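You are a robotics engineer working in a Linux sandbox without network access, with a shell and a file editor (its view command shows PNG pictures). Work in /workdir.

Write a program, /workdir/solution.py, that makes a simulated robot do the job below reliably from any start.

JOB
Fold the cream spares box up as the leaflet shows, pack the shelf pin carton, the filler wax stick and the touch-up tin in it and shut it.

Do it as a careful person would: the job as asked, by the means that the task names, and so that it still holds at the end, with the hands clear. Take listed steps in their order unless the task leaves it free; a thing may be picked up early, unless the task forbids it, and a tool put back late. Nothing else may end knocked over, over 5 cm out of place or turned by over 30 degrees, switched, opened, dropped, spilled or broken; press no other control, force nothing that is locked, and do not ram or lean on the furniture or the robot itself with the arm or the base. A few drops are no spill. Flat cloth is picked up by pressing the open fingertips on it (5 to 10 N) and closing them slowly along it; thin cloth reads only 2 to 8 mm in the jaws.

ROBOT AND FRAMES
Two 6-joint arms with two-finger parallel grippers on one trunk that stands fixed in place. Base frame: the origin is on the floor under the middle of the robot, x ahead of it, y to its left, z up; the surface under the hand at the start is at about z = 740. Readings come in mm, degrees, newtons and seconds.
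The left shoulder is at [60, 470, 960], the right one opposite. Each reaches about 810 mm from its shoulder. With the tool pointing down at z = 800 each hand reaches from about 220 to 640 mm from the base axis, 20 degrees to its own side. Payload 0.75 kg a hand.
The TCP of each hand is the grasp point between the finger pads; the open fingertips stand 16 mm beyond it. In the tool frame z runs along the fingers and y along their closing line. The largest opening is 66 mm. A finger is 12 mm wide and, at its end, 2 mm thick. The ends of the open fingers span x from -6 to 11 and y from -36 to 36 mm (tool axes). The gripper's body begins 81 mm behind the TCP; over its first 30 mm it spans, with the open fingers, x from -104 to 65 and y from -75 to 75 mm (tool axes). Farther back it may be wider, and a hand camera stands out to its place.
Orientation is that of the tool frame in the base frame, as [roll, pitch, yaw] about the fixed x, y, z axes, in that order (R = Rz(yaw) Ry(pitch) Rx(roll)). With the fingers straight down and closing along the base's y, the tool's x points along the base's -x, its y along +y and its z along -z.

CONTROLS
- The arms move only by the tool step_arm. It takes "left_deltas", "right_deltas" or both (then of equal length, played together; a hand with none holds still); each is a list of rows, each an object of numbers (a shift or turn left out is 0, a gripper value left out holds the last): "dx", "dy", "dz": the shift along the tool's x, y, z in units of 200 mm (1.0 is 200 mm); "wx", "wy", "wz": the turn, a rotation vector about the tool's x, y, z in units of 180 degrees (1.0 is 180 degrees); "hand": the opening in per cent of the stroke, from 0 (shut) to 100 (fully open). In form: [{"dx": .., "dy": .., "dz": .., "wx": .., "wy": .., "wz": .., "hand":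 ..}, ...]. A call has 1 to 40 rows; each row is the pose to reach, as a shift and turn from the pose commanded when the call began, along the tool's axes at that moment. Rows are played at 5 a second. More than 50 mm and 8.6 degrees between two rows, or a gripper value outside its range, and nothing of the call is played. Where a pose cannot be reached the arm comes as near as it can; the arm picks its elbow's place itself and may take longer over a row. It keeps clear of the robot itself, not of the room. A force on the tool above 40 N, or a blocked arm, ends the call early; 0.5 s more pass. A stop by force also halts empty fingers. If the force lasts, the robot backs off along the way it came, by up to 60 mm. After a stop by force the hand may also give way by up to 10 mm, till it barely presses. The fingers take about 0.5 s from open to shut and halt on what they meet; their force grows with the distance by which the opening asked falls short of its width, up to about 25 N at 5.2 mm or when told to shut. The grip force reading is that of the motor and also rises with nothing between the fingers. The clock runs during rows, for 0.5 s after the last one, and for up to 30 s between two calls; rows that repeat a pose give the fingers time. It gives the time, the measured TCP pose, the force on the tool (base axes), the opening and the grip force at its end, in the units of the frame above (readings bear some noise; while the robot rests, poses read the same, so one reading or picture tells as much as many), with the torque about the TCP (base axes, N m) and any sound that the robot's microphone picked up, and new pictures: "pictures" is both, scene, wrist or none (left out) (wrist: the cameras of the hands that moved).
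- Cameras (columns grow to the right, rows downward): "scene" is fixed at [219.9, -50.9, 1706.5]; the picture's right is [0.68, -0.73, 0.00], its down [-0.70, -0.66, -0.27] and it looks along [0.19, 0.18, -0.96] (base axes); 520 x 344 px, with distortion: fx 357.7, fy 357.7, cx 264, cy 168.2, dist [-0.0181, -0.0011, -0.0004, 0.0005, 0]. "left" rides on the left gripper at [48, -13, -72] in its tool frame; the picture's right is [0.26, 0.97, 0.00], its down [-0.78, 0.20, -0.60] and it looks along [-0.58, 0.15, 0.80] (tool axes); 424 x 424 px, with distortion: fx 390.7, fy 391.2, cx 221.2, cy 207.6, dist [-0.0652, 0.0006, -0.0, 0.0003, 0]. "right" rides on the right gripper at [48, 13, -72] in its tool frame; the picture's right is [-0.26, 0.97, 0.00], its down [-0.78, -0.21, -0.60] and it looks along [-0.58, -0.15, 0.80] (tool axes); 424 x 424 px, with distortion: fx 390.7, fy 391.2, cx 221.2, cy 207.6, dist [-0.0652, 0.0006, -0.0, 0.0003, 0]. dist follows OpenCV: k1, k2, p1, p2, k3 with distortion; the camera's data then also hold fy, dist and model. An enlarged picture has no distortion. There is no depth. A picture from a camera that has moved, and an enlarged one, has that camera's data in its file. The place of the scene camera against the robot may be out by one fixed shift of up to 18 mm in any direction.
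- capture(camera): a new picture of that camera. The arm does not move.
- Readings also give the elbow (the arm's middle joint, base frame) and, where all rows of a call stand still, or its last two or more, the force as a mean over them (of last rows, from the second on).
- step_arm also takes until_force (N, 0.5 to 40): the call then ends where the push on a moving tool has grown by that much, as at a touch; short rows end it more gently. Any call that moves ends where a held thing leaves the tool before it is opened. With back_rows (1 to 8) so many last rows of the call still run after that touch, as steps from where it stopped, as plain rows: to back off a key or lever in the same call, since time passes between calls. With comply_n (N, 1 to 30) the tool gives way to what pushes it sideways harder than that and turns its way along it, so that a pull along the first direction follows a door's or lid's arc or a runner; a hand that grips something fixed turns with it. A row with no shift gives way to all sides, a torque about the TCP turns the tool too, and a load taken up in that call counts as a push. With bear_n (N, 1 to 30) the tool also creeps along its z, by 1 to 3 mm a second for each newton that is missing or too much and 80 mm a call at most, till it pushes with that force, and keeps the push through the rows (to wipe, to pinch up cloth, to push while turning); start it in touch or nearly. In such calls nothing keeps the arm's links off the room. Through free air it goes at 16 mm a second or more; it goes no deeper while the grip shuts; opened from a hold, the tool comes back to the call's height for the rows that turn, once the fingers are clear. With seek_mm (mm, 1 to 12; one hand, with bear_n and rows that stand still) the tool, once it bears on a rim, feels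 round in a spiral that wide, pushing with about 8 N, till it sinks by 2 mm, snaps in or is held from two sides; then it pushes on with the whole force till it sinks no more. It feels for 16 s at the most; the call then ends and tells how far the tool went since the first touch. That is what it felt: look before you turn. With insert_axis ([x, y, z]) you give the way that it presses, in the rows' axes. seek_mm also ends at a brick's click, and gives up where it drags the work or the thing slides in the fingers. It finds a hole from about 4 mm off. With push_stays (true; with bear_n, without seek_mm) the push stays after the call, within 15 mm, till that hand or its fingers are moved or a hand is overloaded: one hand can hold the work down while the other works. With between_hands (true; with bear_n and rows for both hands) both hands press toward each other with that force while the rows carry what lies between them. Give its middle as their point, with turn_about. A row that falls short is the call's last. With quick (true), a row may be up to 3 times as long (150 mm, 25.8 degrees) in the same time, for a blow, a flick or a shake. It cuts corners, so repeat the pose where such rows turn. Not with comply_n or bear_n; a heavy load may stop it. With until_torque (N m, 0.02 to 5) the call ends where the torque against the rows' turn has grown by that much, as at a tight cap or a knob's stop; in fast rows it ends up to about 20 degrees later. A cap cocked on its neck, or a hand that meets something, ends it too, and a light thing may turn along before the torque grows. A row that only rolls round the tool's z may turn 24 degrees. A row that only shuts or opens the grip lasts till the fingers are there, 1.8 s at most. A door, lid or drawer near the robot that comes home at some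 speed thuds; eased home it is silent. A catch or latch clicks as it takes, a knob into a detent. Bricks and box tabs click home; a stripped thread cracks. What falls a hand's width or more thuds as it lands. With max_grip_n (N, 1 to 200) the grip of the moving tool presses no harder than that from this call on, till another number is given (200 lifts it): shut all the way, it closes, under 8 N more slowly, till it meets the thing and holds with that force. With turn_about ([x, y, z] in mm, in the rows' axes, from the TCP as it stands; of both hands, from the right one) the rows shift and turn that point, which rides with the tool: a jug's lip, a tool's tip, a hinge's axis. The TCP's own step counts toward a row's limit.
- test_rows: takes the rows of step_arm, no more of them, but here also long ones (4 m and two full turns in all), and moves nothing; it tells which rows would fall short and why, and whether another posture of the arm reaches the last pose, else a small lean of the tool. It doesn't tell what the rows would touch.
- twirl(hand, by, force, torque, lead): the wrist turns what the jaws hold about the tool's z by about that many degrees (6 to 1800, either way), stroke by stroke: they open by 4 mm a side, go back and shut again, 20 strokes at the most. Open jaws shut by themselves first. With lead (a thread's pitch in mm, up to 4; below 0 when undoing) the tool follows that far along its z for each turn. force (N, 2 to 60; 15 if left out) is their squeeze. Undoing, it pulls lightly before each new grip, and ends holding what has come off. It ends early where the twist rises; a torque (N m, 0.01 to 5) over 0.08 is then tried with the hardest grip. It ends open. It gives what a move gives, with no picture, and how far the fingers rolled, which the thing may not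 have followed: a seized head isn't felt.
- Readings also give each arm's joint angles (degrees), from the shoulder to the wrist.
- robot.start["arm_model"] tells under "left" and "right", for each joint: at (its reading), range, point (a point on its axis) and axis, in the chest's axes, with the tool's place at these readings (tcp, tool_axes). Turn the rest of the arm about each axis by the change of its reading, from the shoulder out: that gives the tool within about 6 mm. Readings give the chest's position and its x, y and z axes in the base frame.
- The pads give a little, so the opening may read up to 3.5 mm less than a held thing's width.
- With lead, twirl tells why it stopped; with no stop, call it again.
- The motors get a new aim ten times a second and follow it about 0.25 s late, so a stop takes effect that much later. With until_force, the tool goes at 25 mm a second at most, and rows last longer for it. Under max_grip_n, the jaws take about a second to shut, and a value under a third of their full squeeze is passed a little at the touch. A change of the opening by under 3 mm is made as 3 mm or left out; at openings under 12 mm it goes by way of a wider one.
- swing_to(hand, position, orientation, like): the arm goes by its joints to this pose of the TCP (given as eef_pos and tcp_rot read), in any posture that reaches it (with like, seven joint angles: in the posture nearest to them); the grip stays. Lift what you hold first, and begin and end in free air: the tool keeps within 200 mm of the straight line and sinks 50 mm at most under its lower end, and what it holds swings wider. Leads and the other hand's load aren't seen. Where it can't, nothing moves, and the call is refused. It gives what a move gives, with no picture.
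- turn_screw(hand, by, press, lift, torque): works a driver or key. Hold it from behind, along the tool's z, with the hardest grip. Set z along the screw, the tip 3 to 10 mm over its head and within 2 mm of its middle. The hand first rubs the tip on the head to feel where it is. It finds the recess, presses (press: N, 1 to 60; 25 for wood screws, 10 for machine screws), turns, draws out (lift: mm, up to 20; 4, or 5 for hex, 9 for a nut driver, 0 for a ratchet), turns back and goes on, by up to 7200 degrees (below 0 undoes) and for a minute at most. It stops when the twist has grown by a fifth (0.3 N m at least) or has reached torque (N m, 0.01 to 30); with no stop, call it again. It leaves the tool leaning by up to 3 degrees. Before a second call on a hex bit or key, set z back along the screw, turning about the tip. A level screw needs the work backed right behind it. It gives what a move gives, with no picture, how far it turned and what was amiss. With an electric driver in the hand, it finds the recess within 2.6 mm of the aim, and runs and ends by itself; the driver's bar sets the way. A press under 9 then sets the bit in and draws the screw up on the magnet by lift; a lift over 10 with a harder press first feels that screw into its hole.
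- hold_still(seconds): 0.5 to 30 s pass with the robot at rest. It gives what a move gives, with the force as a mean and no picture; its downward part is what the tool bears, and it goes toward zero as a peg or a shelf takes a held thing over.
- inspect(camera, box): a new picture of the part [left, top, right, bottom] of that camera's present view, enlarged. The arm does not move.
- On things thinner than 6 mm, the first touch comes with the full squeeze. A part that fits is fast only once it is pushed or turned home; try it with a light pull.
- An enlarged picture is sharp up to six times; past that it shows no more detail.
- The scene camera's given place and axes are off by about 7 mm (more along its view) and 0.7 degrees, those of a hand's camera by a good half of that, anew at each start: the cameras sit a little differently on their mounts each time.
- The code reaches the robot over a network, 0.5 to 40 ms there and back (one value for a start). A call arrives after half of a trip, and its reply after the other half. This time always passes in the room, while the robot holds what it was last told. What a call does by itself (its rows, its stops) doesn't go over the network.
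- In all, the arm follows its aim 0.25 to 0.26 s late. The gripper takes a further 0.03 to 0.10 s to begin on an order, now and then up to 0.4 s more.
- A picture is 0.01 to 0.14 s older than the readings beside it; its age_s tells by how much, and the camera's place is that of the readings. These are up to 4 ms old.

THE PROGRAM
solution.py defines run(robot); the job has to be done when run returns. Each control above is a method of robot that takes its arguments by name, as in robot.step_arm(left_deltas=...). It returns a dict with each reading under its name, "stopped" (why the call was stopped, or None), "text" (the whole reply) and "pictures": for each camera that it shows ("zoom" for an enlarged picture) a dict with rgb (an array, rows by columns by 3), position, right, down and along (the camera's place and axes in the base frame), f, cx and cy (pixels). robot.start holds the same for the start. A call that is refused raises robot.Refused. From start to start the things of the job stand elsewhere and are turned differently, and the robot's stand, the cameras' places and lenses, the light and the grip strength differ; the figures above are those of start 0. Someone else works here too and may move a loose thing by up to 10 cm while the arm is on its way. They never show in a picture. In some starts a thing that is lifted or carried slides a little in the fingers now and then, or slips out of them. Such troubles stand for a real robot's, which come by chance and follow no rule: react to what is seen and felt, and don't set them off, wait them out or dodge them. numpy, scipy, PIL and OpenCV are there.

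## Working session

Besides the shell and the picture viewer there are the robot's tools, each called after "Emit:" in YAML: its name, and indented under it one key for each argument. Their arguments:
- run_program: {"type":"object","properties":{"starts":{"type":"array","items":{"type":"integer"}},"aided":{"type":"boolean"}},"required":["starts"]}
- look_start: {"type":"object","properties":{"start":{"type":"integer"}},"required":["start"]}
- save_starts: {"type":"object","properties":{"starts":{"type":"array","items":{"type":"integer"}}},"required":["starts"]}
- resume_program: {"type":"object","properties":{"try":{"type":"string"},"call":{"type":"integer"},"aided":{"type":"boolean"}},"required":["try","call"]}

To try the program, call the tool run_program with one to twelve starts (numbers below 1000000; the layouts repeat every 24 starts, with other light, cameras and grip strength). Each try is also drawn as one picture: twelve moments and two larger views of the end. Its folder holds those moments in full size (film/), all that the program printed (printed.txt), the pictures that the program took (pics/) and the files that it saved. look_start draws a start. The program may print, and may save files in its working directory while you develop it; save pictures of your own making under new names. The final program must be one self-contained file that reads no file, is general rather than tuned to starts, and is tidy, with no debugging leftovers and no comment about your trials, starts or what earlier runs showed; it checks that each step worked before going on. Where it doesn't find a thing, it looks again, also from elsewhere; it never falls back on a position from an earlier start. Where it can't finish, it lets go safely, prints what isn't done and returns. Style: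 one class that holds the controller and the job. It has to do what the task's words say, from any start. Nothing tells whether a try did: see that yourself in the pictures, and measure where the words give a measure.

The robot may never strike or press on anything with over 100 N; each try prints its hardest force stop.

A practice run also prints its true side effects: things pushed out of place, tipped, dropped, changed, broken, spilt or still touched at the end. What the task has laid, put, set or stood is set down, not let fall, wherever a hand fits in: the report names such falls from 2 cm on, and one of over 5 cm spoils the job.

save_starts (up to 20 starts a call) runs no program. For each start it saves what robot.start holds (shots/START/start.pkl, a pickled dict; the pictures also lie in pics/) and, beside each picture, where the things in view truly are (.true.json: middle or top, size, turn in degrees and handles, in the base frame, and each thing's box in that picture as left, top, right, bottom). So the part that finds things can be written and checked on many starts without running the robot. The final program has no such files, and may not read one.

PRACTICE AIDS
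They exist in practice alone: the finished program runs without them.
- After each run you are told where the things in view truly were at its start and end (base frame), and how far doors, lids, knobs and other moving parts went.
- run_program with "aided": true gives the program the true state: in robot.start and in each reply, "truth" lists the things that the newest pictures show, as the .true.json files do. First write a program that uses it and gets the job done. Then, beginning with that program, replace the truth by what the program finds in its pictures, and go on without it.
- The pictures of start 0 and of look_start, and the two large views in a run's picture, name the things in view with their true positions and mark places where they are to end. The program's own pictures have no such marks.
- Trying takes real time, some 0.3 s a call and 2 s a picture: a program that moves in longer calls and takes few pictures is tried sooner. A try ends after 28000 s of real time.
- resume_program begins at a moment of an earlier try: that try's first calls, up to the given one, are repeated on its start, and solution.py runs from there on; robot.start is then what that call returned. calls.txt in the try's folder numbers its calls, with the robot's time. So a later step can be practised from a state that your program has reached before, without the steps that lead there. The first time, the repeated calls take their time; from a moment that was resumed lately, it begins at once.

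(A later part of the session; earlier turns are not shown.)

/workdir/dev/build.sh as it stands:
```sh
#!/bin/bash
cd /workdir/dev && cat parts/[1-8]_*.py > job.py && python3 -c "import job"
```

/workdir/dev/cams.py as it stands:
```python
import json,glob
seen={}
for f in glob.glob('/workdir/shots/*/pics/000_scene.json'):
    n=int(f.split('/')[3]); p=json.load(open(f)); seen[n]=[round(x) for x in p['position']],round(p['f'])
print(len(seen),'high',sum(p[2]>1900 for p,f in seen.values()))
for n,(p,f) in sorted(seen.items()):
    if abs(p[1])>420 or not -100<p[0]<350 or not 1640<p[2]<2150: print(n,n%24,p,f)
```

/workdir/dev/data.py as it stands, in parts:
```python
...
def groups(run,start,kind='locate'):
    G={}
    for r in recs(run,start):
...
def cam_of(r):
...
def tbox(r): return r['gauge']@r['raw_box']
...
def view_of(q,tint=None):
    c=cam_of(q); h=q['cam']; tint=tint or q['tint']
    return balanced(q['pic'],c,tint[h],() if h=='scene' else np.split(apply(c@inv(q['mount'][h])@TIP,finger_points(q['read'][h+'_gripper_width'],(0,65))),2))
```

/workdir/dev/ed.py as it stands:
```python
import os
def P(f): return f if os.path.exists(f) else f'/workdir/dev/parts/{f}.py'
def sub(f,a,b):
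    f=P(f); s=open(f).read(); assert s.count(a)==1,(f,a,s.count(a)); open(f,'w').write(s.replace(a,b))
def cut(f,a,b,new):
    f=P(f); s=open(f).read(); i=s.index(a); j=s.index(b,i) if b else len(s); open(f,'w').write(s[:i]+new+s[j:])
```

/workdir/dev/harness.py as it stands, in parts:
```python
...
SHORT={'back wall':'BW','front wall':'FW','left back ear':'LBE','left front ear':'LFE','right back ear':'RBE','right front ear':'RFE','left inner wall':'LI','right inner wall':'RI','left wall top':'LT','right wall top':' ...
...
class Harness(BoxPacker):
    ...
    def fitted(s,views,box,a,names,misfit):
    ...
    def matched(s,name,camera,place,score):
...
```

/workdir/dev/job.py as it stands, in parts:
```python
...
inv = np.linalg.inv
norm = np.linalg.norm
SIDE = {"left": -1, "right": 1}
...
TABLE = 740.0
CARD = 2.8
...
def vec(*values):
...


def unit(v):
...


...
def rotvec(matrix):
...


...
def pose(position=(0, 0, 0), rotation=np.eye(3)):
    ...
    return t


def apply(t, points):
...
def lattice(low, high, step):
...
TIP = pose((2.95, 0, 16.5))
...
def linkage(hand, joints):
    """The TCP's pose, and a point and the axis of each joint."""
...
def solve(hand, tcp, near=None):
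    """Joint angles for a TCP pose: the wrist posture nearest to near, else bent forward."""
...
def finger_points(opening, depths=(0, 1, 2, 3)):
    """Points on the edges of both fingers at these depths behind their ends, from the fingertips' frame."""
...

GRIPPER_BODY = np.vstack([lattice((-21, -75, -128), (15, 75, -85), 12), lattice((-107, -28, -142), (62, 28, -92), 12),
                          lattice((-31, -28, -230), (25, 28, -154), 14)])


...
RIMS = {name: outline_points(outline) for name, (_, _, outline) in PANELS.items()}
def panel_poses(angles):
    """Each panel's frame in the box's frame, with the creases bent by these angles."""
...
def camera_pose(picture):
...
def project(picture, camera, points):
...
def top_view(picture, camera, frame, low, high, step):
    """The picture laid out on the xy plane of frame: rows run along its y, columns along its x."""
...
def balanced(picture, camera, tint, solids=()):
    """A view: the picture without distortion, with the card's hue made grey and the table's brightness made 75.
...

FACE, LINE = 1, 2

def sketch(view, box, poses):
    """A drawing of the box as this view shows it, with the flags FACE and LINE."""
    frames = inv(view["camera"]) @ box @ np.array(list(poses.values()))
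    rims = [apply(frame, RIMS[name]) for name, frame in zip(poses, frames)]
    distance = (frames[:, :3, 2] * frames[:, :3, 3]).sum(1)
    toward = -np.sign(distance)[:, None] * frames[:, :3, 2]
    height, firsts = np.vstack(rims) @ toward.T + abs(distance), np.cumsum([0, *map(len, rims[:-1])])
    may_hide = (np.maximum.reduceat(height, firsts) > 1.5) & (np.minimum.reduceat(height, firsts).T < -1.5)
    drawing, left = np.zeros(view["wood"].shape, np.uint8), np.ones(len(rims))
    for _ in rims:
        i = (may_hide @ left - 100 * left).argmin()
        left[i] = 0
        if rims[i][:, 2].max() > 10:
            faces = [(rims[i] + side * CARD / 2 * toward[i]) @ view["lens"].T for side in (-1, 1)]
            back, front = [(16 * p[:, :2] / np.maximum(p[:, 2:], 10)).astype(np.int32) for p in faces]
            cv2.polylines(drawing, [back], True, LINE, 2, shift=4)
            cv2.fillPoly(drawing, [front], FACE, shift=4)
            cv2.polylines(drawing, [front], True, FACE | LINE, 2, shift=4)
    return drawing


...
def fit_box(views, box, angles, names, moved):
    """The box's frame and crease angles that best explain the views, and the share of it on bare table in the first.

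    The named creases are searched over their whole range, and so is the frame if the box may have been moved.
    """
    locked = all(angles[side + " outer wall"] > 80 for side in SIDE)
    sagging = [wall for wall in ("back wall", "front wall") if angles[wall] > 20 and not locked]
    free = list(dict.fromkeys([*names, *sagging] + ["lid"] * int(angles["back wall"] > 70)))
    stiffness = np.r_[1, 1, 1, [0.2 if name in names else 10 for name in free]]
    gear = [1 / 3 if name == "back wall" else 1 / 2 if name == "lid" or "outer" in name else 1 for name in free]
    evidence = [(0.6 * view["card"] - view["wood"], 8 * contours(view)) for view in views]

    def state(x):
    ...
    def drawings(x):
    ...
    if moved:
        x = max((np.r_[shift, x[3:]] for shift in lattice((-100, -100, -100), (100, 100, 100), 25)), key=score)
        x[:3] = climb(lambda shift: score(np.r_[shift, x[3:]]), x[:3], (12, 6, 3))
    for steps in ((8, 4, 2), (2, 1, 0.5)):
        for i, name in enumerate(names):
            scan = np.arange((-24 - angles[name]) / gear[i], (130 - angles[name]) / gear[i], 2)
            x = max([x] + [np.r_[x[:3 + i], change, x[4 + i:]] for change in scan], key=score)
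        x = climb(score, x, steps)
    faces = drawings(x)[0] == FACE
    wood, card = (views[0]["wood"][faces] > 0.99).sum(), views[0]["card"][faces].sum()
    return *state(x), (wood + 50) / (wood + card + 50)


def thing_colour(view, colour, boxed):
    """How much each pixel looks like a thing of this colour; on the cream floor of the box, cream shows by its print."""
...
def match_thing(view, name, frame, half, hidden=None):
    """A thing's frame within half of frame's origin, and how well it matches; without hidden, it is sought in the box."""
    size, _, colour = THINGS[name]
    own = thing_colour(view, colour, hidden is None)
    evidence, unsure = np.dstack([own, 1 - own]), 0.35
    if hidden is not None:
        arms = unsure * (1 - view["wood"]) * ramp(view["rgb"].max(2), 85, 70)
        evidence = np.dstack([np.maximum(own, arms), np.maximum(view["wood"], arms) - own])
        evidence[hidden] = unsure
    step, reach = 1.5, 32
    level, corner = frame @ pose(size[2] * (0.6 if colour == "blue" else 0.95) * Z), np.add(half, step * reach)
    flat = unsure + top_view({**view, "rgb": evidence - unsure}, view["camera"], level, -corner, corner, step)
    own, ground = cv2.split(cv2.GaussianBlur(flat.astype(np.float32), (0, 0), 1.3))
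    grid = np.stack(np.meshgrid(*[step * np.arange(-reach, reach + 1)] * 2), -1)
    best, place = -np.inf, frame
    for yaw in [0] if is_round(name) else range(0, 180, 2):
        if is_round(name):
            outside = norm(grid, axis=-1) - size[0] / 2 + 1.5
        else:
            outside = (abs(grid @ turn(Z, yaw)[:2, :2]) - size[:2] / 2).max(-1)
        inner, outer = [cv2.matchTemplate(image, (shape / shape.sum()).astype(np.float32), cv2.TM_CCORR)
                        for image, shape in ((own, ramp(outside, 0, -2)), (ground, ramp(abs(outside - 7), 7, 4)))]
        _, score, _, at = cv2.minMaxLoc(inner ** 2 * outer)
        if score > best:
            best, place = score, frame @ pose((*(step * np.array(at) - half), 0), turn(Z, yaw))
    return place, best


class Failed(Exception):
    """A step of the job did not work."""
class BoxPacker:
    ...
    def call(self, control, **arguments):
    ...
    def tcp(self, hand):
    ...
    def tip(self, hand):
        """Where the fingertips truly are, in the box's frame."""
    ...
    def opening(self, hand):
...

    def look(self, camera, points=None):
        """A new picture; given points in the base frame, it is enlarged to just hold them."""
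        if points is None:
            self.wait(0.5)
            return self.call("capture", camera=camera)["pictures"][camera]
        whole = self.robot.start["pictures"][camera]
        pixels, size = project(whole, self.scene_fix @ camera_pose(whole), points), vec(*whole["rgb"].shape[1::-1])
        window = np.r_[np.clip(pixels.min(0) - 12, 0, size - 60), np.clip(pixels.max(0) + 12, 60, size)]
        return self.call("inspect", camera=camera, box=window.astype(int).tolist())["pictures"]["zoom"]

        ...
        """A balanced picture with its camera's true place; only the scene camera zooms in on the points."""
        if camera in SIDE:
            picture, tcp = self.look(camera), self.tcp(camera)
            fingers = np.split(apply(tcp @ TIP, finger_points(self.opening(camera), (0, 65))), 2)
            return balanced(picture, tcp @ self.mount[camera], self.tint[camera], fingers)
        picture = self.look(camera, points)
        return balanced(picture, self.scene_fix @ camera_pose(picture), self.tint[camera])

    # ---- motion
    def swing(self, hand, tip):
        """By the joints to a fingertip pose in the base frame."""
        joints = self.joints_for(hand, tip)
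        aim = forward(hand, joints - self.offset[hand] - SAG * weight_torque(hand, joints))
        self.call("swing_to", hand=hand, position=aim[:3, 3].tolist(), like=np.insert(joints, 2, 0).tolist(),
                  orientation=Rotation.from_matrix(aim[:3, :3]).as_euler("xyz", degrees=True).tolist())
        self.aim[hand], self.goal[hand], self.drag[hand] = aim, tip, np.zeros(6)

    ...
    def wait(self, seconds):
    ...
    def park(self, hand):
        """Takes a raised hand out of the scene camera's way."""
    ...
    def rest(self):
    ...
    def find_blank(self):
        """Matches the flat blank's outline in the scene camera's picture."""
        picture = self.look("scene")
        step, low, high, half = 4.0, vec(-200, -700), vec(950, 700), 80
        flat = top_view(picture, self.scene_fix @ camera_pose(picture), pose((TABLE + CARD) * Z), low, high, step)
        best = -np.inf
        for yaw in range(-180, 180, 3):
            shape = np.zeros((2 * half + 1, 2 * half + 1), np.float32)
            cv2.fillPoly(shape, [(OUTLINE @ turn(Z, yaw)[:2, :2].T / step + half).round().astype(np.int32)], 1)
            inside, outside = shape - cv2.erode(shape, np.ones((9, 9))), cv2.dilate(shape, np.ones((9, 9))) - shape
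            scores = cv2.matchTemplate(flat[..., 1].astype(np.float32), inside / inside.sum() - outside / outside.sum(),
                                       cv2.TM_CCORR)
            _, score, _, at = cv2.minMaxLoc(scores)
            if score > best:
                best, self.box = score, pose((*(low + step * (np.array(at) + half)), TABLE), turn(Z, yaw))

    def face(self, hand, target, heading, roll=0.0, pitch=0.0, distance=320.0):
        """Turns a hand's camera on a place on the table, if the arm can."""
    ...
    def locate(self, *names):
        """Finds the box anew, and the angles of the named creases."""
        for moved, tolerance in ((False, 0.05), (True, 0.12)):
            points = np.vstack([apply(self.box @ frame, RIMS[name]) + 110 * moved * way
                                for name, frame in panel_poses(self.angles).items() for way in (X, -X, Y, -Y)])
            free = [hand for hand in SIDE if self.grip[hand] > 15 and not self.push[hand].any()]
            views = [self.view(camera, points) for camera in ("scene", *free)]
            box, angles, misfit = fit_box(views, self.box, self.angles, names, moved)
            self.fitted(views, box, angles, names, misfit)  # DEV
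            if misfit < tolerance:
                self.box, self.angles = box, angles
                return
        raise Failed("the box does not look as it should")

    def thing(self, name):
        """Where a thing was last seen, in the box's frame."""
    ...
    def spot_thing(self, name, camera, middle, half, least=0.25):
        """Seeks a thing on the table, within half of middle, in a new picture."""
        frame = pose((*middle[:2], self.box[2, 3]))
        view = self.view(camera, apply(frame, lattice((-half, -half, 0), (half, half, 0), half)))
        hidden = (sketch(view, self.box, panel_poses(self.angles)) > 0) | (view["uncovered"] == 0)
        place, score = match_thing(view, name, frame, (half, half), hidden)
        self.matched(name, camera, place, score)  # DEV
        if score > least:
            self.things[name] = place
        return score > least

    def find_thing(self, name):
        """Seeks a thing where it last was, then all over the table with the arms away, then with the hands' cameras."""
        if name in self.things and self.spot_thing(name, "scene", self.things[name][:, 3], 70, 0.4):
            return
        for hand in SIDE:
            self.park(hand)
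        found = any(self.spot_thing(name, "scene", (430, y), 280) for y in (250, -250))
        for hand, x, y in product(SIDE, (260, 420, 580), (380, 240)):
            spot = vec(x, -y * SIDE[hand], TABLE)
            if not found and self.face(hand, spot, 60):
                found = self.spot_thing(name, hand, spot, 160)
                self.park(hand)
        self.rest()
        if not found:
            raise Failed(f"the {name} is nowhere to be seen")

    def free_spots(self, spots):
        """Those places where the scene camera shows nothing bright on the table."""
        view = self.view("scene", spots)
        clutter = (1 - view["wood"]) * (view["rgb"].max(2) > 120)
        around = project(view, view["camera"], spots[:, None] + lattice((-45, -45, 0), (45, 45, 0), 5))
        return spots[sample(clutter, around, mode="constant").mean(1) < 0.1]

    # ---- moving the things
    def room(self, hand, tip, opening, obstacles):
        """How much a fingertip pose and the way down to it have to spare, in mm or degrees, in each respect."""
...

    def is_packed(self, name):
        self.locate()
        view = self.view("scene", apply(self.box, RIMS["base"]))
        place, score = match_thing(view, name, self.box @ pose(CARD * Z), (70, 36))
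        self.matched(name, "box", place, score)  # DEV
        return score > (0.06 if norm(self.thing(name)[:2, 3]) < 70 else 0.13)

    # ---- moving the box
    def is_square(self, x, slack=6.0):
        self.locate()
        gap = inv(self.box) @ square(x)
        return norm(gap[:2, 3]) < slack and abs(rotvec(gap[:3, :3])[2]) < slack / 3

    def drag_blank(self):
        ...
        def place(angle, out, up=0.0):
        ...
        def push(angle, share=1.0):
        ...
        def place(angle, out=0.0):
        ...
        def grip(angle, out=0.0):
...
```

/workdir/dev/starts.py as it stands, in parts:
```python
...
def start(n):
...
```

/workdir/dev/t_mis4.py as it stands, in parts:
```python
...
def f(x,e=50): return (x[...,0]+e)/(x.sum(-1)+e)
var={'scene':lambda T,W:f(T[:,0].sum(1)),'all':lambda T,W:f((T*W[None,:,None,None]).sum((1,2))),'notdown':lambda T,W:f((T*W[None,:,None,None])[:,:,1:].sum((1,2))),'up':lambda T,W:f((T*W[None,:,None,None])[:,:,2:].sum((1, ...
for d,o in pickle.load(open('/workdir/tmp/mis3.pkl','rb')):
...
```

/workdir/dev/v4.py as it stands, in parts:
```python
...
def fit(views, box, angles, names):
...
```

View /workdir/tmp/a.png

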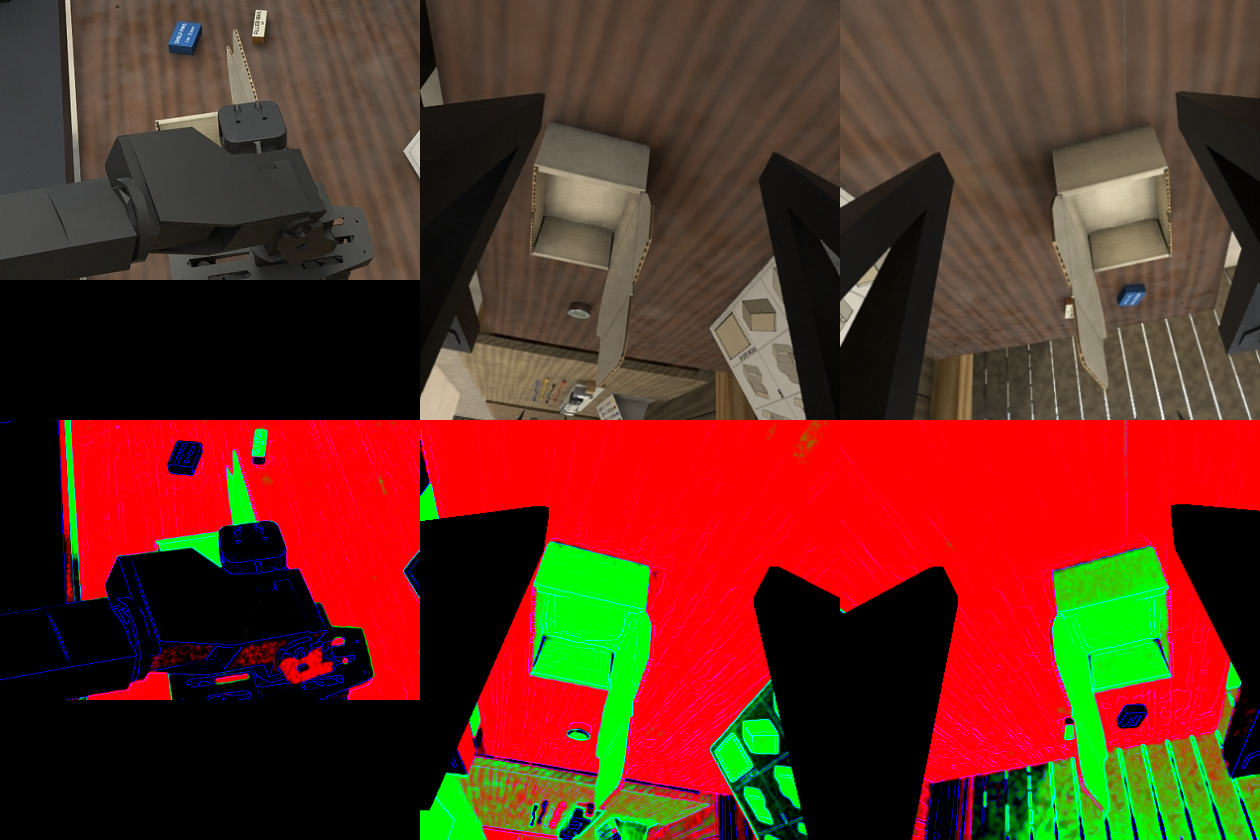

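```bash
cd /workdir/dev && python cams.py && cp job.py job_094.py && cp -r parts parts_094 && python - <<'E'
from ed import *
sub('1_arm','''GRIPPER_BODY = np.vstack([lattice((-21, -75, -128), (15, 75, -85), 12), lattice((-107, -28, -142), (62, 28, -92), 12),
                          lattice((-31, -28, -230), (25, 28, -154), 14)])
''','''GRIPPER_PARTS = [lattice((-21, -75, -128), (15, 75, -85), 12), lattice((-107, -28, -142), (62, 28, -92), 12),
                 lattice((-31, -28, -230), (25, 28, -154), 14)]
GRIPPER_BODY = np.vstack(GRIPPER_PARTS)


def arm_solids(hand, tcp):
    """Sets of points whose hulls hold the gripper's body, the wrist and the forearm."""
    elbow, wrist = linkage(hand, solve(hand, tcp))[1][2:4]
    ball = 45 * np.array([unit(way) for way in lattice((-1, -1, -1), (1, 1, 1), 1) if way.any()])
    return ([apply(tcp @ TIP, part) for part in GRIPPER_PARTS]
            + [np.vstack([wrist + ball, end + ball]) for end in (elbow, apply(tcp, -120 * Z))])
''')
sub('3_pictures','FACE, LINE = 1, 2','FACE, LINE, UNDERSIDE = 1, 2, 4')
sub('3_pictures','with the flags FACE and LINE.','with the flags FACE, LINE and UNDERSIDE.')
sub('3_pictures','''            cv2.fillPoly(drawing, [front], FACE, shift=4)
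''','''            cv2.fillPoly(drawing, [front], FACE | (UNDERSIDE if view["camera"][2, :3] @ toward[i] < -0.25 else 0), shift=4)
''')
sub('3_pictures','''best explain the views, and the share of it on bare table in the first.

    The named creases are searched over their whole range, and so is the frame if the box may have been moved.
''','''best explain the views, and the share of it that looks like bare table.

    The named creases are searched over their whole range, and so is the frame if the box may have been moved.
    Undersides take on the table's colour, so they do not count toward that share.
''')
sub('3_pictures','''    faces = drawings(x)[0] == FACE
    wood, card = (views[0]["wood"][faces] > 0.99).sum(), views[0]["card"][faces].sum()
''','''    wood, card = sum(np.dstack([view["wood"] > 0.99, view["card"]])[drawing == FACE].sum(0)
                     * (norm((view["camera"] - box)[:3, 3]) / view["f"]) ** 2 for view, drawing in zip(views, drawings(x)))
''')
sub('3_pictures','''    own = thing_colour(view, colour, hidden is None)
''','''    own = thing_colour(view, colour, hidden is None) * view["uncovered"]
''')
cut('4_control','    def look(self, camera','    # ---- motion','''    def eye(self, camera):
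        """A camera's true pose."""
        if camera in SIDE:
            return self.tcp(camera) @ self.mount[camera]
        return self.scene_fix @ camera_pose(self.robot.start["pictures"][camera])

    def steepness(self, frame):
        """The angle at which the scene camera looks down on a place."""
        return np.degrees(np.arcsin(unit((self.eye("scene") - frame)[:3, 3])[2]))

    def look(self, camera, points=None):
        """A new picture; given points in the base frame, it is enlarged to just hold them."""
        if points is None:
            self.wait(0.5)
            return self.call("capture", camera=camera)["pictures"][camera]
        whole = self.robot.start["pictures"][camera]
        pixels, size = project(whole, self.eye(camera), points), vec(*whole["rgb"].shape[1::-1])
        window = np.r_[np.clip(pixels.min(0) - 12, 0, size - 60), np.clip(pixels.max(0) + 12, 60, size)]
        return self.call("inspect", camera=camera, box=window.astype(int).tolist())["pictures"]["zoom"]

    def view(self, camera, points=None):
        """A balanced picture, without what the arms or the camera's own fingers cover."""
        picture = self.look(camera, points)
        if camera in SIDE:
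            solids = np.split(apply(self.tcp(camera) @ TIP, finger_points(self.opening(camera), (0, 65))), 2)
        else:
            solids = [solid for hand in SIDE for solid in arm_solids(hand, self.tcp(hand))]
        return balanced(picture, self.eye(camera), self.tint[camera], solids)

''')
sub('5_sight','top_view(picture, self.scene_fix @ camera_pose(picture), pose(','top_view(picture, self.eye("scene"), pose(')
cut('5_sight','        for moved, tolerance in','            if misfit < tolerance','''        fits = []
        for moved, tolerance in ((False, 0.05), (True, 0.12)):
            points = np.vstack([apply(self.box @ frame, RIMS[name]) + 110 * moved * way
                                for name, frame in panel_poses(self.angles).items() for way in (X, -X, Y, -Y)])
            free = [hand for hand in SIDE if self.grip[hand] > 15 and not self.push[hand].any()]
            views = [self.view("scene", points), *map(self.view, free)]
            fits.append(fit_box(views, self.box, self.angles, names, moved))
            self.fitted(views, *fits[-1][:2], names, fits[-1][2])  # DEV
            box, angles, misfit = min(fits, key=lambda fit: fit[2])
''')
sub('5_sight','''        view = self.view(camera, apply(frame, lattice((-half, -half, 0), (half, half, 0), half)))
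''','''        view = self.view(camera, None if camera in SIDE else apply(frame, lattice((-half, -half, 0), (half, half, 0), half)))
''')
cut('5_sight','    def find_thing','    def free_spots','''    def find_thing(self, name):
        """Seeks a thing where it last was, then all over the table with the arms away.

        Where the scene camera misses it or sees it at a flat angle, the hands' cameras go and look.
        """
        found = name in self.things and self.spot_thing(name, "scene", self.things[name][:, 3], 70, 0.4)
        if found and self.steepness(self.things[name]) > 42:
            return
        for hand in SIDE:
            self.park(hand)
        found = found or any(self.spot_thing(name, "scene", (430, y), 280) for y in (250, -250))
        found = found and self.steepness(self.things[name]) > 42
        spots = [vec(x, g * y, TABLE) for g, x, y in product((1, -1), (260, 420, 580), (380, 240))]
        if name in self.things:
            spots.sort(key=lambda spot: norm(spot - self.things[name][:3, 3]))
        for spot in spots:
            hand = "left" if spot[1] > 0 else "right"
            if not found and self.face(hand, spot, 60):
                found = self.spot_thing(name, hand, spot, 160)
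                self.park(hand)
        self.rest()
        if not found:
            raise Failed(f"the {name} is nowhere to be seen")

''')
cut('6_things','    def is_packed',None,'''    def is_packed(self, name):
        """Where the scene camera cannot look down into the box, each hand's camera looks at the far half of its floor."""
        self.locate()
        halves = [(hand, -30 * g, 40) for hand, g in SIDE.items()]
        for camera, middle, half in [("scene", 0, 70)] if self.steepness(self.box) > 58 else halves:
            view = self.view(camera, apply(self.box, RIMS["base"]))
            _, score = match_thing(view, name, self.box @ pose((middle, 0, CARD)), (half, 36))
            self.matched(name, "box", _, score)  # DEV
            if score > (0.06 if norm(self.thing(name)[:2, 3]) < 70 else 0.13):
                return True
        return False

''')
sub('data.py','''    return balanced(q['pic'],c,tint[h],() if h=='scene' else''','''    return balanced(q['pic'],c,tint[h],[s for k in SIDE for s in arm_solids(k,cam_of({**q,'cam':k})@inv(q['mount'][k]))] if h=='scene' else''')
E
./build.sh && cat > t_low.py <<'E'
from data import *
ims=[]
for run,st,ks in (('094',5011,(12,30,43)),('094',321,(8,30,37)),('059',1,(8,25,36)),('059',19,(30,55,66))):
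    G=groups(run,st)
    for k in ks:
        r=G[k][0]; v=view_of(r); im=np.clip(v['rgb']*1.3,0,255).astype(np.uint8)
        im[...,0][v['uncovered']==0]+=50
        ims.append(im)
W=np.zeros((4*290,3*430,3),np.uint8)
for k,i in enumerate(ims):
    s=min(290/i.shape[0],430/i.shape[1]); i=cv2.resize(i,None,fx=s,fy=s,interpolation=cv2.INTER_AREA); W[k//3*290:k//3*290+i.shape[0],k%3*430:k%3*430+i.shape[1]]=i
cv2.imwrite('/workdir/tmp/a.png',W[...,::-1])
E
python t_low.py
```

```text
146 high 27
317 5 [-56, -382, 1640] 372
321 9 [315, -766, 1036] 459
358 22 [-177, -868, 2263] 459
5001 9 [307, -748, 1122] 444
5010 18 [-102, 38, 2024] 459
5011 19 [304, -675, 1535] 340
5015 23 [-137, 167, 2043] 420
71047 7 [41, 433, 2028] 428
```

View /workdir/tmp/a.png

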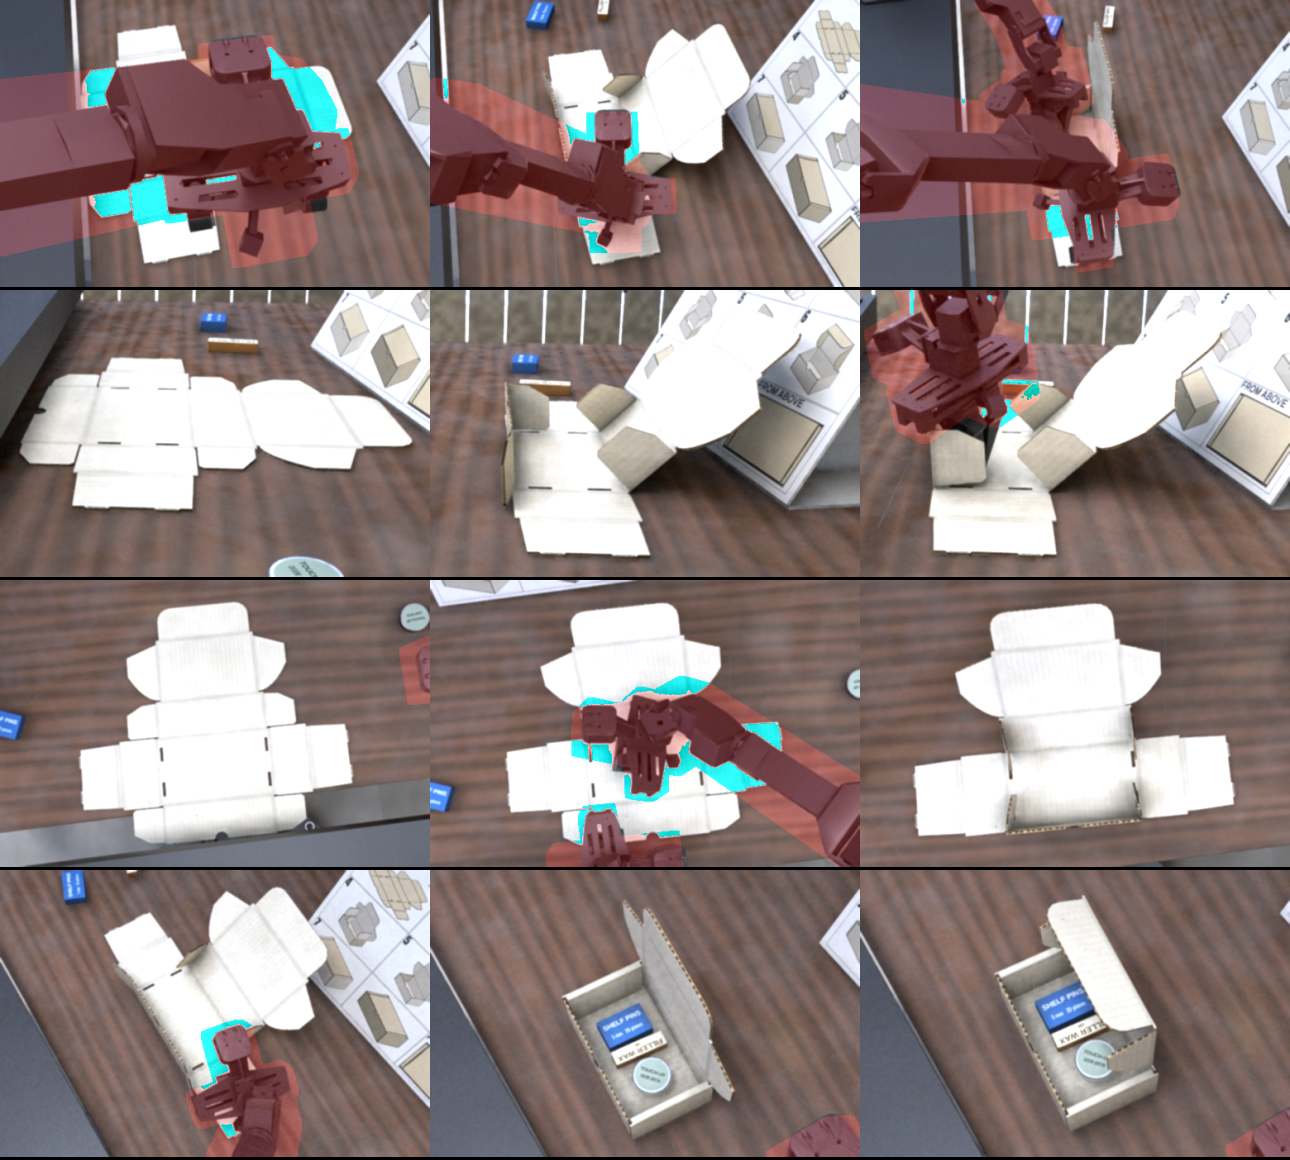

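```bash
cd /workdir/dev && python - <<'E'
from ed import *
sub('1_arm','ball = 45 *','ball = 32 *')
E
./build.sh && cat > t_reg.py <<'E'
from data import *
import job_094 as old
from multiprocessing import Pool
cv2.setNumThreads(1)
np.set_printoptions(precision=1,suppress=True,linewidth=220)
def one(d):
    run,st=d[14:].split('_start'); E=[]; lines=[]
    for g in groups(run,st):
        k=[i for i,r in enumerate(g) if r['cam']=='scene']; g=g[:k[1]] if len(k)>1 else g
        r=g[-1]
        if r['gauge'] is None: continue
        V=[view_of(q) for q in g]; names=r['tag'][2]; K={**r['angles'],**r['known']}
        m=sketch(V[0],tbox(r),panel_poses(K))>0
        if (V[0]['uncovered'][m]==0).mean()<.005: continue
        q=g[0]; V0=[balanced(q['pic'],cam_of(q),q['tint']['scene'])]+V[1:]; row=[]; txt=[]; flag=False
        for f,v in ((old.fit_box,V0),(fit_box,V)):
            box,a,mis=f(v,r['box'],r['angles'],names,False)
            D=inv(tbox(r))@box; e=np.r_[D[:2,3],rotvec(D[:3,:3])[2]]; row+=[norm(e[:2]),abs(e[2]),mis*100]
            bad=[n for n in a if abs(a[n]-K[n])>(7 if n in names or n in('lid','front wall','back wall') else 22) and 'tucked' not in r['where']]
            flag|=bool(bad) or abs(e[:2]).max()>2.5 or abs(e[2])>1 or (mis>.035 and f is fit_box)
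            txt.append(' '.join([f'mis={mis:.3f}',str(e),*[f"{SHORT[n]}={a[n]:.0f}/{K[n]:.0f}" for n in a if n in names or n in bad]]))
        E.append(row)
        if flag: lines.append(f"   {r['n']} {r['where'][:24]} OLD {txt[0]} NEW {txt[1]}")
    E=np.array(E); print(d[14:],len(E),'mean',E.mean(0).round(2).tolist(),'max',E.max(0),*['\n'+l for l in lines],flush=True)
Pool(2).map(one,sorted(glob.glob('/workdir/runs/094_*'))+sorted(glob.glob('/workdir/runs/05[79]_*')),1)
E
time OMP_NUM_THREADS=1 OPENBLAS_NUM_THREADS=1 python t_reg.py | cut -c1-190
```

```text
< truncated: earlier output is in /tmp/bash_jobs.1000/82c710eb7e95/stdout >
  567 raise_flap/locate/view OLD mis=0.001 [-1.6 -0.2  0.3] LI=14/8 NEW mis=0.001 [-1.6 -0.2  0.3] LI=18/8 
   586 roll_side/locate/view OLD mis=0.003 [-0.6 -0.1  0.1] LO=51/51 LI=18/10 NEW mis=0.002 [-0.6 -0.1  0.1] LO=51/51 LI=18/10 
   656 roll_side/locate/view OLD mis=0.295 [-0.8 -0.7 -0.1] RO=49/51 RI=24/10 NEW mis=0.008 [-0.8 -0.7 -0.1] RO=49/51 RI=24/10
094_start317 21 mean [0.78, 0.15, 1.06, 0.97, 0.19, 0.42] max [1.9 0.4 2.  2.6 1.1 2.4] 
   250 crease_back_wall/locate/ OLD mis=0.020 [ 0.4  0.3 -0.3] BW=35/35 NEW mis=0.024 [-1.1  2.3 -1.1] BW=48/35
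094_start5001 23 mean [0.9, 0.13, 7.41, 0.95, 0.13, 0.26] max [ 2.2  0.2 29.3  2.2  0.2  1.7]
094_start358 51 mean [0.89, 0.1, 0.31, 0.93, 0.1, 0.12] max [1.9 0.3 2.1 2.4 0.4 0.7]
094_start5015 21 mean [1.02, 0.13, 0.2, 1.02, 0.12, 0.21] max [2.  0.3 0.3 2.  0.4 0.8]
057_start10 21 mean [0.92, 0.14, 0.26, 0.91, 0.15, 0.24] max [1.7 0.3 1.  1.7 0.3 1.7] 
   539 roll_side/locate/view OLD mis=0.003 [-0.3  0.8 -0.3] LO=52/51 LI=18/11 NEW mis=0.003 [-0.3  0.8 -0.3] LO=51/51 LI=20/11 
   601 roll_side/locate/view OLD mis=0.003 [0.  1.  0.3] RO=50/51 RI=22/13 NEW mis=0.004 [0.  1.  0.3] RO=50/51 RI=22/13
094_start5011 57 mean [0.99, 0.13, 1.7, 1.03, 0.11, 0.13] max [1.7 0.6 7.2 2.4 0.5 1.1] 
   592 roll_side/locate/view OLD mis=0.004 [ 1.3  0.4 -0.2] LO=50/51 LI=20/9 NEW mis=0.002 [ 1.3  0.4 -0.2] LO=50/51 LI=20/9 
   650 raise_flap/locate/view OLD mis=0.010 [ 1.   0.2 -0.5] RI=16/7 NEW mis=0.002 [ 1.   0.2 -0.5] RI=16/7 
   662 roll_side/locate/view OLD mis=0.072 [-0.6 -0.6 -0.6] RO=46/50 RI=0/8 NEW mis=0.005 [-2.1  0.9 -0.4] RO=49/50 RI=23/8 
   684 roll_side/locate/view OLD mis=0.035 [-1.6 -0.  -0.1] RO=45/50 RI=2/8 NEW mis=0.004 [-1.6  0.5 -0.1] RO=50/50 RI=21/8 
   713 is_locked/locate/view OLD mis=0.069 [ 1.   0.8 -0.1] RO=38/90 NEW mis=0.001 [-0.   0.8 -0.1] RO=88/90
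057_start13 21 mean [0.72, 0.14, 0.23, 0.73, 0.17, 0.17] max [1.5 0.3 0.4 1.8 0.3 0.7] 
   540 roll_side/locate/view OLD mis=0.004 [1.2 0.7 0.2] LO=49/50 LI=21/13 NEW mis=0.003 [1.2 0.2 0.2] LO=50/50 LI=20/13
057_start2 28 mean [1.04, 0.09, 0.28, 1.0, 0.11, 0.22] max [1.6 0.3 0.7 1.6 0.3 0.7] 
   877 holding_front_wall/locat OLD mis=0.007 [ 0.9  0.8 -0.1] LID=-9/2 NEW mis=0.006 [ 0.9  0.8 -0.1] LID=-9/2
057_start3 25 mean [0.87, 0.15, 0.32, 0.86, 0.18, 0.26] max [1.7 0.4 0.9 1.8 0.4 0.9]
057_start6 22 mean [0.78, 0.13, 0.18, 0.81, 0.15, 0.15] max [1.7 0.4 0.4 1.7 0.4 0.7] 
   599 roll_side/locate/view OLD mis=0.002 [-0.3  0.6 -0.2] RO=89/90 RI=90/101 NEW mis=0.002 [-0.3  0.6 -0.2] RO=89/90 RI=90/101
057_start4 27 mean [6.96, 10.09, 18.74, 6.93, 10.08, 2.06] max [ 54.9  86.7 100.   54.9  86.7  12.6] 
   570 roll_side/locate/view OLD mis=0.001 [-0.  -0.1 -0.1] LO=56/50 LI=10/9 NEW mis=0.001 [-0.  -0.1 -0.1] LO=50/50 LI=22/9 
   909 is_tucked_in/locate/view OLD mis=1.000 [ 40.8  36.8 -36.3] LID=-12/86 TUCK=50/93 LW=53/88 RW=10/92 NEW mis=0.126 [ 40.8  36.8 -36.3] LID=-12/86 TUCK=50/93 LW=53/88 RW=10/92 
   923 is_tucked_in/locate/view OLD mis=1.000 [ -7.9  30.2 -63.4] LID=4/86 TUCK=-2/93 LW=98/88 RW=0/92 NEW mis=0.080 [ -7.9  30.2 -63.4] LID=4/86 TUCK=-2/93 LW=98/88 RW=0/92 
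   937 is_tucked_in/locate/view OLD mis=1.000 [ 22.9  21.2 -31.2] LID=-4/86 TUCK=23/94 LW=82/88 RW=26/92 NEW mis=0.105 [ 22.9  21.2 -31.2] LID=-4/86 TUCK=23/94 LW=82/88 RW=26/92 
   951 is_tucked_in/locate/view OLD mis=1.000 [ 12.1  27.5 -51.4] LID=3/86 TUCK=14/94 LW=83/88 RW=7/92 NEW mis=0.093 [ 12.1  27.5 -51.4] LID=3/86 TUCK=14/94 LW=83/88 RW=7/92 
   965 is_tucked_in/locate/view OLD mis=1.000 [ -5.6  24.5 -86.7] LID=-20/85 TUCK=120/94 LW=62/88 RW=58/92 NEW mis=0.106 [ -5.6  24.5 -86.7] LID=-20/85 TUCK=120/94 LW=62/88 RW=58/92
057_start7 21 mean [0.71, 0.13, 0.17, 0.56, 0.13, 0.15] max [1.8 0.4 0.3 1.3 0.4 0.6]
057_start8 18 mean [0.73, 0.11, 0.18, 0.8, 0.12, 0.14] max [1.4 0.3 0.2 1.4 0.4 0.3] 
   589 roll_side/locate/view OLD mis=0.002 [-0.2  0.1 -0.2] LO=51/51 LI=20/7 NEW mis=0.002 [-0.2 -0.4  0.4] LO=56/51 LI=12/7 
   648 raise_flap/loc
Still running in the background as job /tmp/bash_jobs.1000/82c710eb7e95 (pid 9443)./workdir/dev/t_reg.py:14: RuntimeWarning: Mean of empty slice.
  if (V[0]['uncovered'][m]==0).mean()<.005: continue
numpy/_core/_methods.py:144: RuntimeWarning: invalid value encountered in scalar divide
  ret = ret.dtype.type(ret / rcount)
```

```bash
head -3 /tmp/bash_jobs.1000/82c710eb7e95/stdout; sed -n '/057_start8/,$p' /tmp/bash_jobs.1000/82c710eb7e95/stdout | grep -v 'roll_side'
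```

```text
094_start321 14 mean [1.02, 0.14, 2.48, 1.01, 0.14, 0.29] max [ 1.7  0.4 29.5  1.6  0.4  0.8] 
   567 raise_flap/locate/view OLD mis=0.001 [-1.6 -0.2  0.3] LI=14/8 NEW mis=0.001 [-1.6 -0.2  0.3] LI=18/8 
   586 roll_side/locate/view OLD mis=0.003 [-0.6 -0.1  0.1] LO=51/51 LI=18/10 NEW mis=0.002 [-0.6 -0.1  0.1] LO=51/51 LI=18/10 
057_start8 18 mean [0.73, 0.11, 0.18, 0.8, 0.12, 0.14] max [1.4 0.3 0.2 1.4 0.4 0.3] 
   648 raise_flap/locate/view OLD mis=0.002 [ 0.4 -0.1  0.1] RI=14/6 NEW mis=0.002 [ 0.4 -0.1  0.1] RI=14/6 
059_start1 21 mean [0.78, 0.18, 0.2, 0.76, 0.17, 0.2] max [1.4 0.4 0.3 1.6 0.4 0.7] 
059_start11 21 mean [0.78, 0.13, 0.19, 1.07, 0.17, 0.23] max [1.5 0.3 0.4 6.8 0.7 0.8] 
   596 raise_flap/locate/view OLD mis=0.002 [-0.5  0.8  0.1] LI=17/8 NEW mis=0.002 [-0.5  0.8  0.1] LI=17/8 
059_start15 21 mean [0.75, 0.18, 0.29, 0.71, 0.16, 0.21] max [1.9 0.3 0.5 1.5 0.3 1.2] 
   580 raise_flap/locate/view OLD mis=0.002 [ 0.3  0.3 -0. ] LI=21/17 NEW mis=0.001 [0.3 0.3 0.2] FW=92/83 LI=21/17 
059_start16 21 mean [1.02, 0.16, 0.31, 0.95, 0.13, 0.26] max [3.2 0.7 0.9 1.8 0.4 0.8] 
059_start17 21 mean [0.9, 0.14, 0.21, 1.01, 0.14, 0.18] max [2.  0.5 0.4 2.  0.5 1. ] 
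059_start18 21 mean [0.92, 0.16, 0.23, 0.86, 0.15, 0.15] max [1.7 0.5 0.5 1.7 0.5 0.9] 
059_start21 21 mean [0.71, 0.16, 0.24, 0.81, 0.19, 0.17] max [1.2 0.6 0.6 1.3 0.6 0.8]
059_start19 37 mean [1.0, 0.1, 0.22, 1.0, 0.11, 0.14] max [1.7 0.5 0.7 1.5 0.4 0.6] 
059_start22 21 mean [0.84, 0.1, 0.2, 0.8, 0.12, 0.2] max [2.4 0.4 0.3 1.9 0.3 0.9] 
059_start23 21 mean [1.04, 0.2, 0.25, 1.31, 0.23, 0.23] max [2.  0.5 0.8 3.3 0.5 1.5] 
   539 raise_flap/locate/view OLD mis=0.002 [-0.8 -0.6 -0. ] LI=16/8 NEW mis=0.001 [-0.8 -0.6 -0. ] LI=16/8 
   604 raise_flap/locate/view OLD mis=0.003 [-0.1  0.7 -0.2] NEW mis=0.003 [-0.2 -3.3  0.2]
059_start29 23 mean [1.01, 0.12, 0.24, 1.05, 0.14, 0.19] max [2.4 0.5 0.8 2.5 0.5 0.8] 
   266 crease_back_wall/locate/ OLD mis=0.008 [-2.4  0.   0.2] BW=50/35 NEW mis=0.008 [-2.4  0.5  0.2] BW=50/35 
   533 raise_flap/locate/view OLD mis=0.002 [-1.4 -0.3 -0.3] LI=20/11 NEW mis=0.001 [-1.5 -0.8 -0.5] LI=20/11 
059_start33 21 mean [0.82, 0.12, 0.16, 0.84, 0.11, 0.17] max [1.9 0.3 0.3 1.7 0.3 0.8] 
```

```bash
cd /workdir/dev && python - <<'E'
from ed import *
sub('4_control','''            solids = [solid for hand in SIDE for solid in arm_solids(hand, self.tcp(hand))]
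''','''            resting = [hand for hand in SIDE if self.tip(hand)[2, 3] > 200]
            solids = [solid for hand in resting for solid in arm_solids(hand, self.tcp(hand))]
''')
sub('4_control',"without what the arms or the camera's own fingers cover","without what resting arms or the camera's own fingers cover")
sub('data.py',"for k in SIDE for s in arm_solids(k,cam_of({**q,'cam':k})@inv(q['mount'][k]))]","for k in SIDE for t in [cam_of({**q,'cam':k})@inv(q['mount'][k])] if (t@TIP)[2,3]>940 for s in arm_solids(k,t)]")
sub('t_mis4.py',"'all':lambda T,W:f((T*W[None,:,None,None]).sum((1,2))),","'max':lambda T,W:(lambda A:(A[...,0]/(A.sum(-1)+3000)).max(1))((T*W[None,:,None,None])[:,:,1:].sum(2)),")
sub('t_mis4.py',",'up':lambda T,W:f((T*W[None,:,None,None])[:,:,2:].sum((1,2))),'notdown_px':lambda T,W:f(T[:,:,1:].sum((1,2)))",",'scene2':lambda T,W:(lambda A:(A[...,0]/(A.sum(-1)+3000))[:,0])((T*W[None,:,None,None])[:,:,1:].sum(2))")
E
./build.sh && python t_mis3.py && python t_mis4.py
```

```text
057_start10 67 max true [0.02  0.028 0.027 0.015] p10 off21 [0.056 0.081 0.062 0.053] min off50/40 [0.064 0.072 0.067 0.06 ]
057_start13 67 max true [0.008 0.009 0.006 0.006] p10 off21 [0.039 0.083 0.056 0.037] min off50/40 [0.063 0.064 0.062 0.059]
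057_start2 68 max true [0.013 0.01  0.011 0.01 ] p10 off21 [0.061 0.065 0.056 0.058] min off50/40 [0.072 0.077 0.075 0.067]
057_start3 76 max true [0.013 0.01  0.008 0.009] p10 off21 [0.052 0.079 0.063 0.048] min off50/40 [0.084 0.091 0.071 0.08 ]
057_start4 70 max true [1.    0.701 0.467 0.009] p10 off21 [0.077 0.074 0.065 0.071] min off50/40 [0.038 0.036 0.036 0.   ]
057_start6 68 max true [0.006 0.006 0.006 0.004] p10 off21 [0.041 0.078 0.052 0.039] min off50/40 [0.074 0.075 0.081 0.071]
057_start7 68 max true [0.008 0.006 0.006 0.006] p10 off21 [0.051 0.09  0.065 0.048] min off50/40 [0.073 0.076 0.075 0.069]
057_start8 56 max true [0.007 0.01  0.01  0.006] p10 off21 [0.061 0.067 0.061 0.058] min off50/40 [0.075 0.079 0.069 0.071]
059_start1 70 max true [0.005 0.008 0.007 0.004] p10 off21 [0.076 0.102 0.082 0.073] min off50/40 [0.028 0.043 0.033 0.025]
059_start11 71 max true [0.004 0.016 0.008 0.001] p10 off21 [0.036 0.083 0.052 0.033] min off50/40 [0.07  0.078 0.077 0.065]
059_start15 70 max true [0.008 0.017 0.01  0.005] p10 off21 [0.082 0.091 0.079 0.078] min off50/40 [0.044 0.055 0.052 0.04 ]
059_start16 67 max true [0.013 0.012 0.008 0.011] p10 off21 [0.056 0.085 0.066 0.053] min off50/40 [0.072 0.086 0.087 0.068]
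059_start17 68 max true [0.004 0.014 0.008 0.   ] p10 off21 [0.067 0.089 0.066 0.064] min off50/40 [0.059 0.073 0.066 0.055]
059_start18 70 max true [0.012 0.009 0.008 0.008] p10 off21 [0.071 0.095 0.076 0.067] min off50/40 [0.063 0.074 0.07  0.059]
059_start19 72 max true [0.008 0.014 0.007 0.005] p10 off21 [0.059 0.06  0.054 0.055] min off50/40 [0.064 0.066 0.067 0.06 ]
059_start21 69 max true [0.01  0.01  0.007 0.008] p10 off21 [0.043 0.086 0.054 0.039] min off50/40 [0.067 0.08  0.073 0.063]
059_start22 68 max true [0.01  0.011 0.009 0.008] p10 off21 [0.06  0.092 0.07  0.057] min off50/40 [0.08  0.083 0.084 0.076]
059_start23 69 max true [0.017 0.036 0.022 0.013] p10 off21 [0.055 0.099 0.071 0.052] min off50/40 [0.061 0.082 0.068 0.057]
059_start29 70 max true [0.005 0.013 0.006 0.003] p10 off21 [0.038 0.086 0.054 0.036] min off50/40 [0.069 0.081 0.074 0.064]
059_start33 70 max true [0.008 0.009 0.007 0.006] p10 off21 [0.054 0.081 0.062 0.051] min off50/40 [0.037 0.034 0.036 0.034]
094_start317 66 max true [0.02  0.017 0.015 0.017] p10 off21 [0.049 0.068 0.055 0.046] min off50/40 [0.084 0.079 0.074 0.079]
094_start321 51 max true [0.302 0.039 0.018 0.01 ] p10 off21 [0.063 0.076 0.062 0.057] min off50/40 [0.004 0.009 0.012 0.   ]
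094_start358 71 max true [0.019 0.007 0.008 0.007] p10 off21 [0.037 0.091 0.064 0.034] min off50/40 [0.058 0.071 0.072 0.055]
094_start5001 52 max true [0.294 0.018 0.012 0.018] p10 off21 [0.067 0.089 0.064 0.062] min off50/40 [0.015 0.003 0.013 0.003]
094_start5011 57 max true [0.068 0.009 0.005 0.006] p10 off21 [0.095 0.09  0.07  0.082] min off50/40 [0.088 0.064 0.055 0.064]
094_start5015 70 max true [0.004 0.021 0.011 0.002] p10 off21 [0.058 0.084 0.066 0.054] min off50/40 [0.077 0.073 0.079 0.073]
```

Emit:
save_starts:
  starts: [9100,9101,9102,9103,9104,9105,9106,9107,9108,9109,9110,9111,9112,9113,9114,9115,9116,9117,9118,9119]

```text
shots/9100: start.pkl, pics/000_scene.true.json, pics/000_right.true.json, pics/000_left.true.json
shots/9101: start.pkl, pics/000_scene.true.json, pics/000_right.true.json, pics/000_left.true.json
shots/9102: start.pkl, pics/000_scene.true.json, pics/000_right.true.json, pics/000_left.true.json
shots/9103: start.pkl, pics/000_scene.true.json, pics/000_right.true.json, pics/000_left.true.json
shots/9104: start.pkl, pics/000_scene.true.json, pics/000_right.true.json, pics/000_left.true.json
shots/9105: start.pkl, pics/000_scene.true.json, pics/000_right.true.json, pics/000_left.true.json
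shots/9106: start.pkl, pics/000_scene.true.json, pics/000_right.true.json, pics/000_left.true.json
shots/9107: start.pkl, pics/000_scene.true.json, pics/000_right.true.json, pics/000_left.true.json
shots/9108: start.pkl, pics/000_scene.true.json, pics/000_right.true.json, pics/000_left.true.json
shots/9109: start.pkl, pics/000_scene.true.json, pics/000_right.true.json, pics/000_left.true.json
shots/9110: start.pkl, pics/000_scene.true.json, pics/000_right.true.json, pics/000_left.true.json
shots/9111: start.pkl, pics/000_scene.true.json, pics/000_right.true.json, pics/000_left.true.json
shots/9112: start.pkl, pics/000_scene.true.json, pics/000_right.true.json, pics/000_left.true.json
shots/9113: start.pkl, pics/000_scene.true.json, pics/000_right.true.json, pics/000_left.true.json
shots/9114: start.pkl, pics/000_scene.true.json, pics/000_right.true.json, pics/000_left.true.json
shots/9115: start.pkl, pics/000_scene.true.json, pics/000_right.true.json, pics/000_left.true.json
shots/9116: start.pkl, pics/000_scene.true.json, pics/000_right.true.json, pics/000_left.true.json
shots/9117: start.pkl, pics/000_scene.true.json, pics/000_right.true.json, pics/000_left.true.json
shots/9118: start.pkl, pics/000_scene.true.json, pics/000_right.true.json, pics/000_left.true.json
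shots/9119: start.pkl, pics/000_scene.true.json, pics/000_right.true.json, pics/000_left.true.json
```

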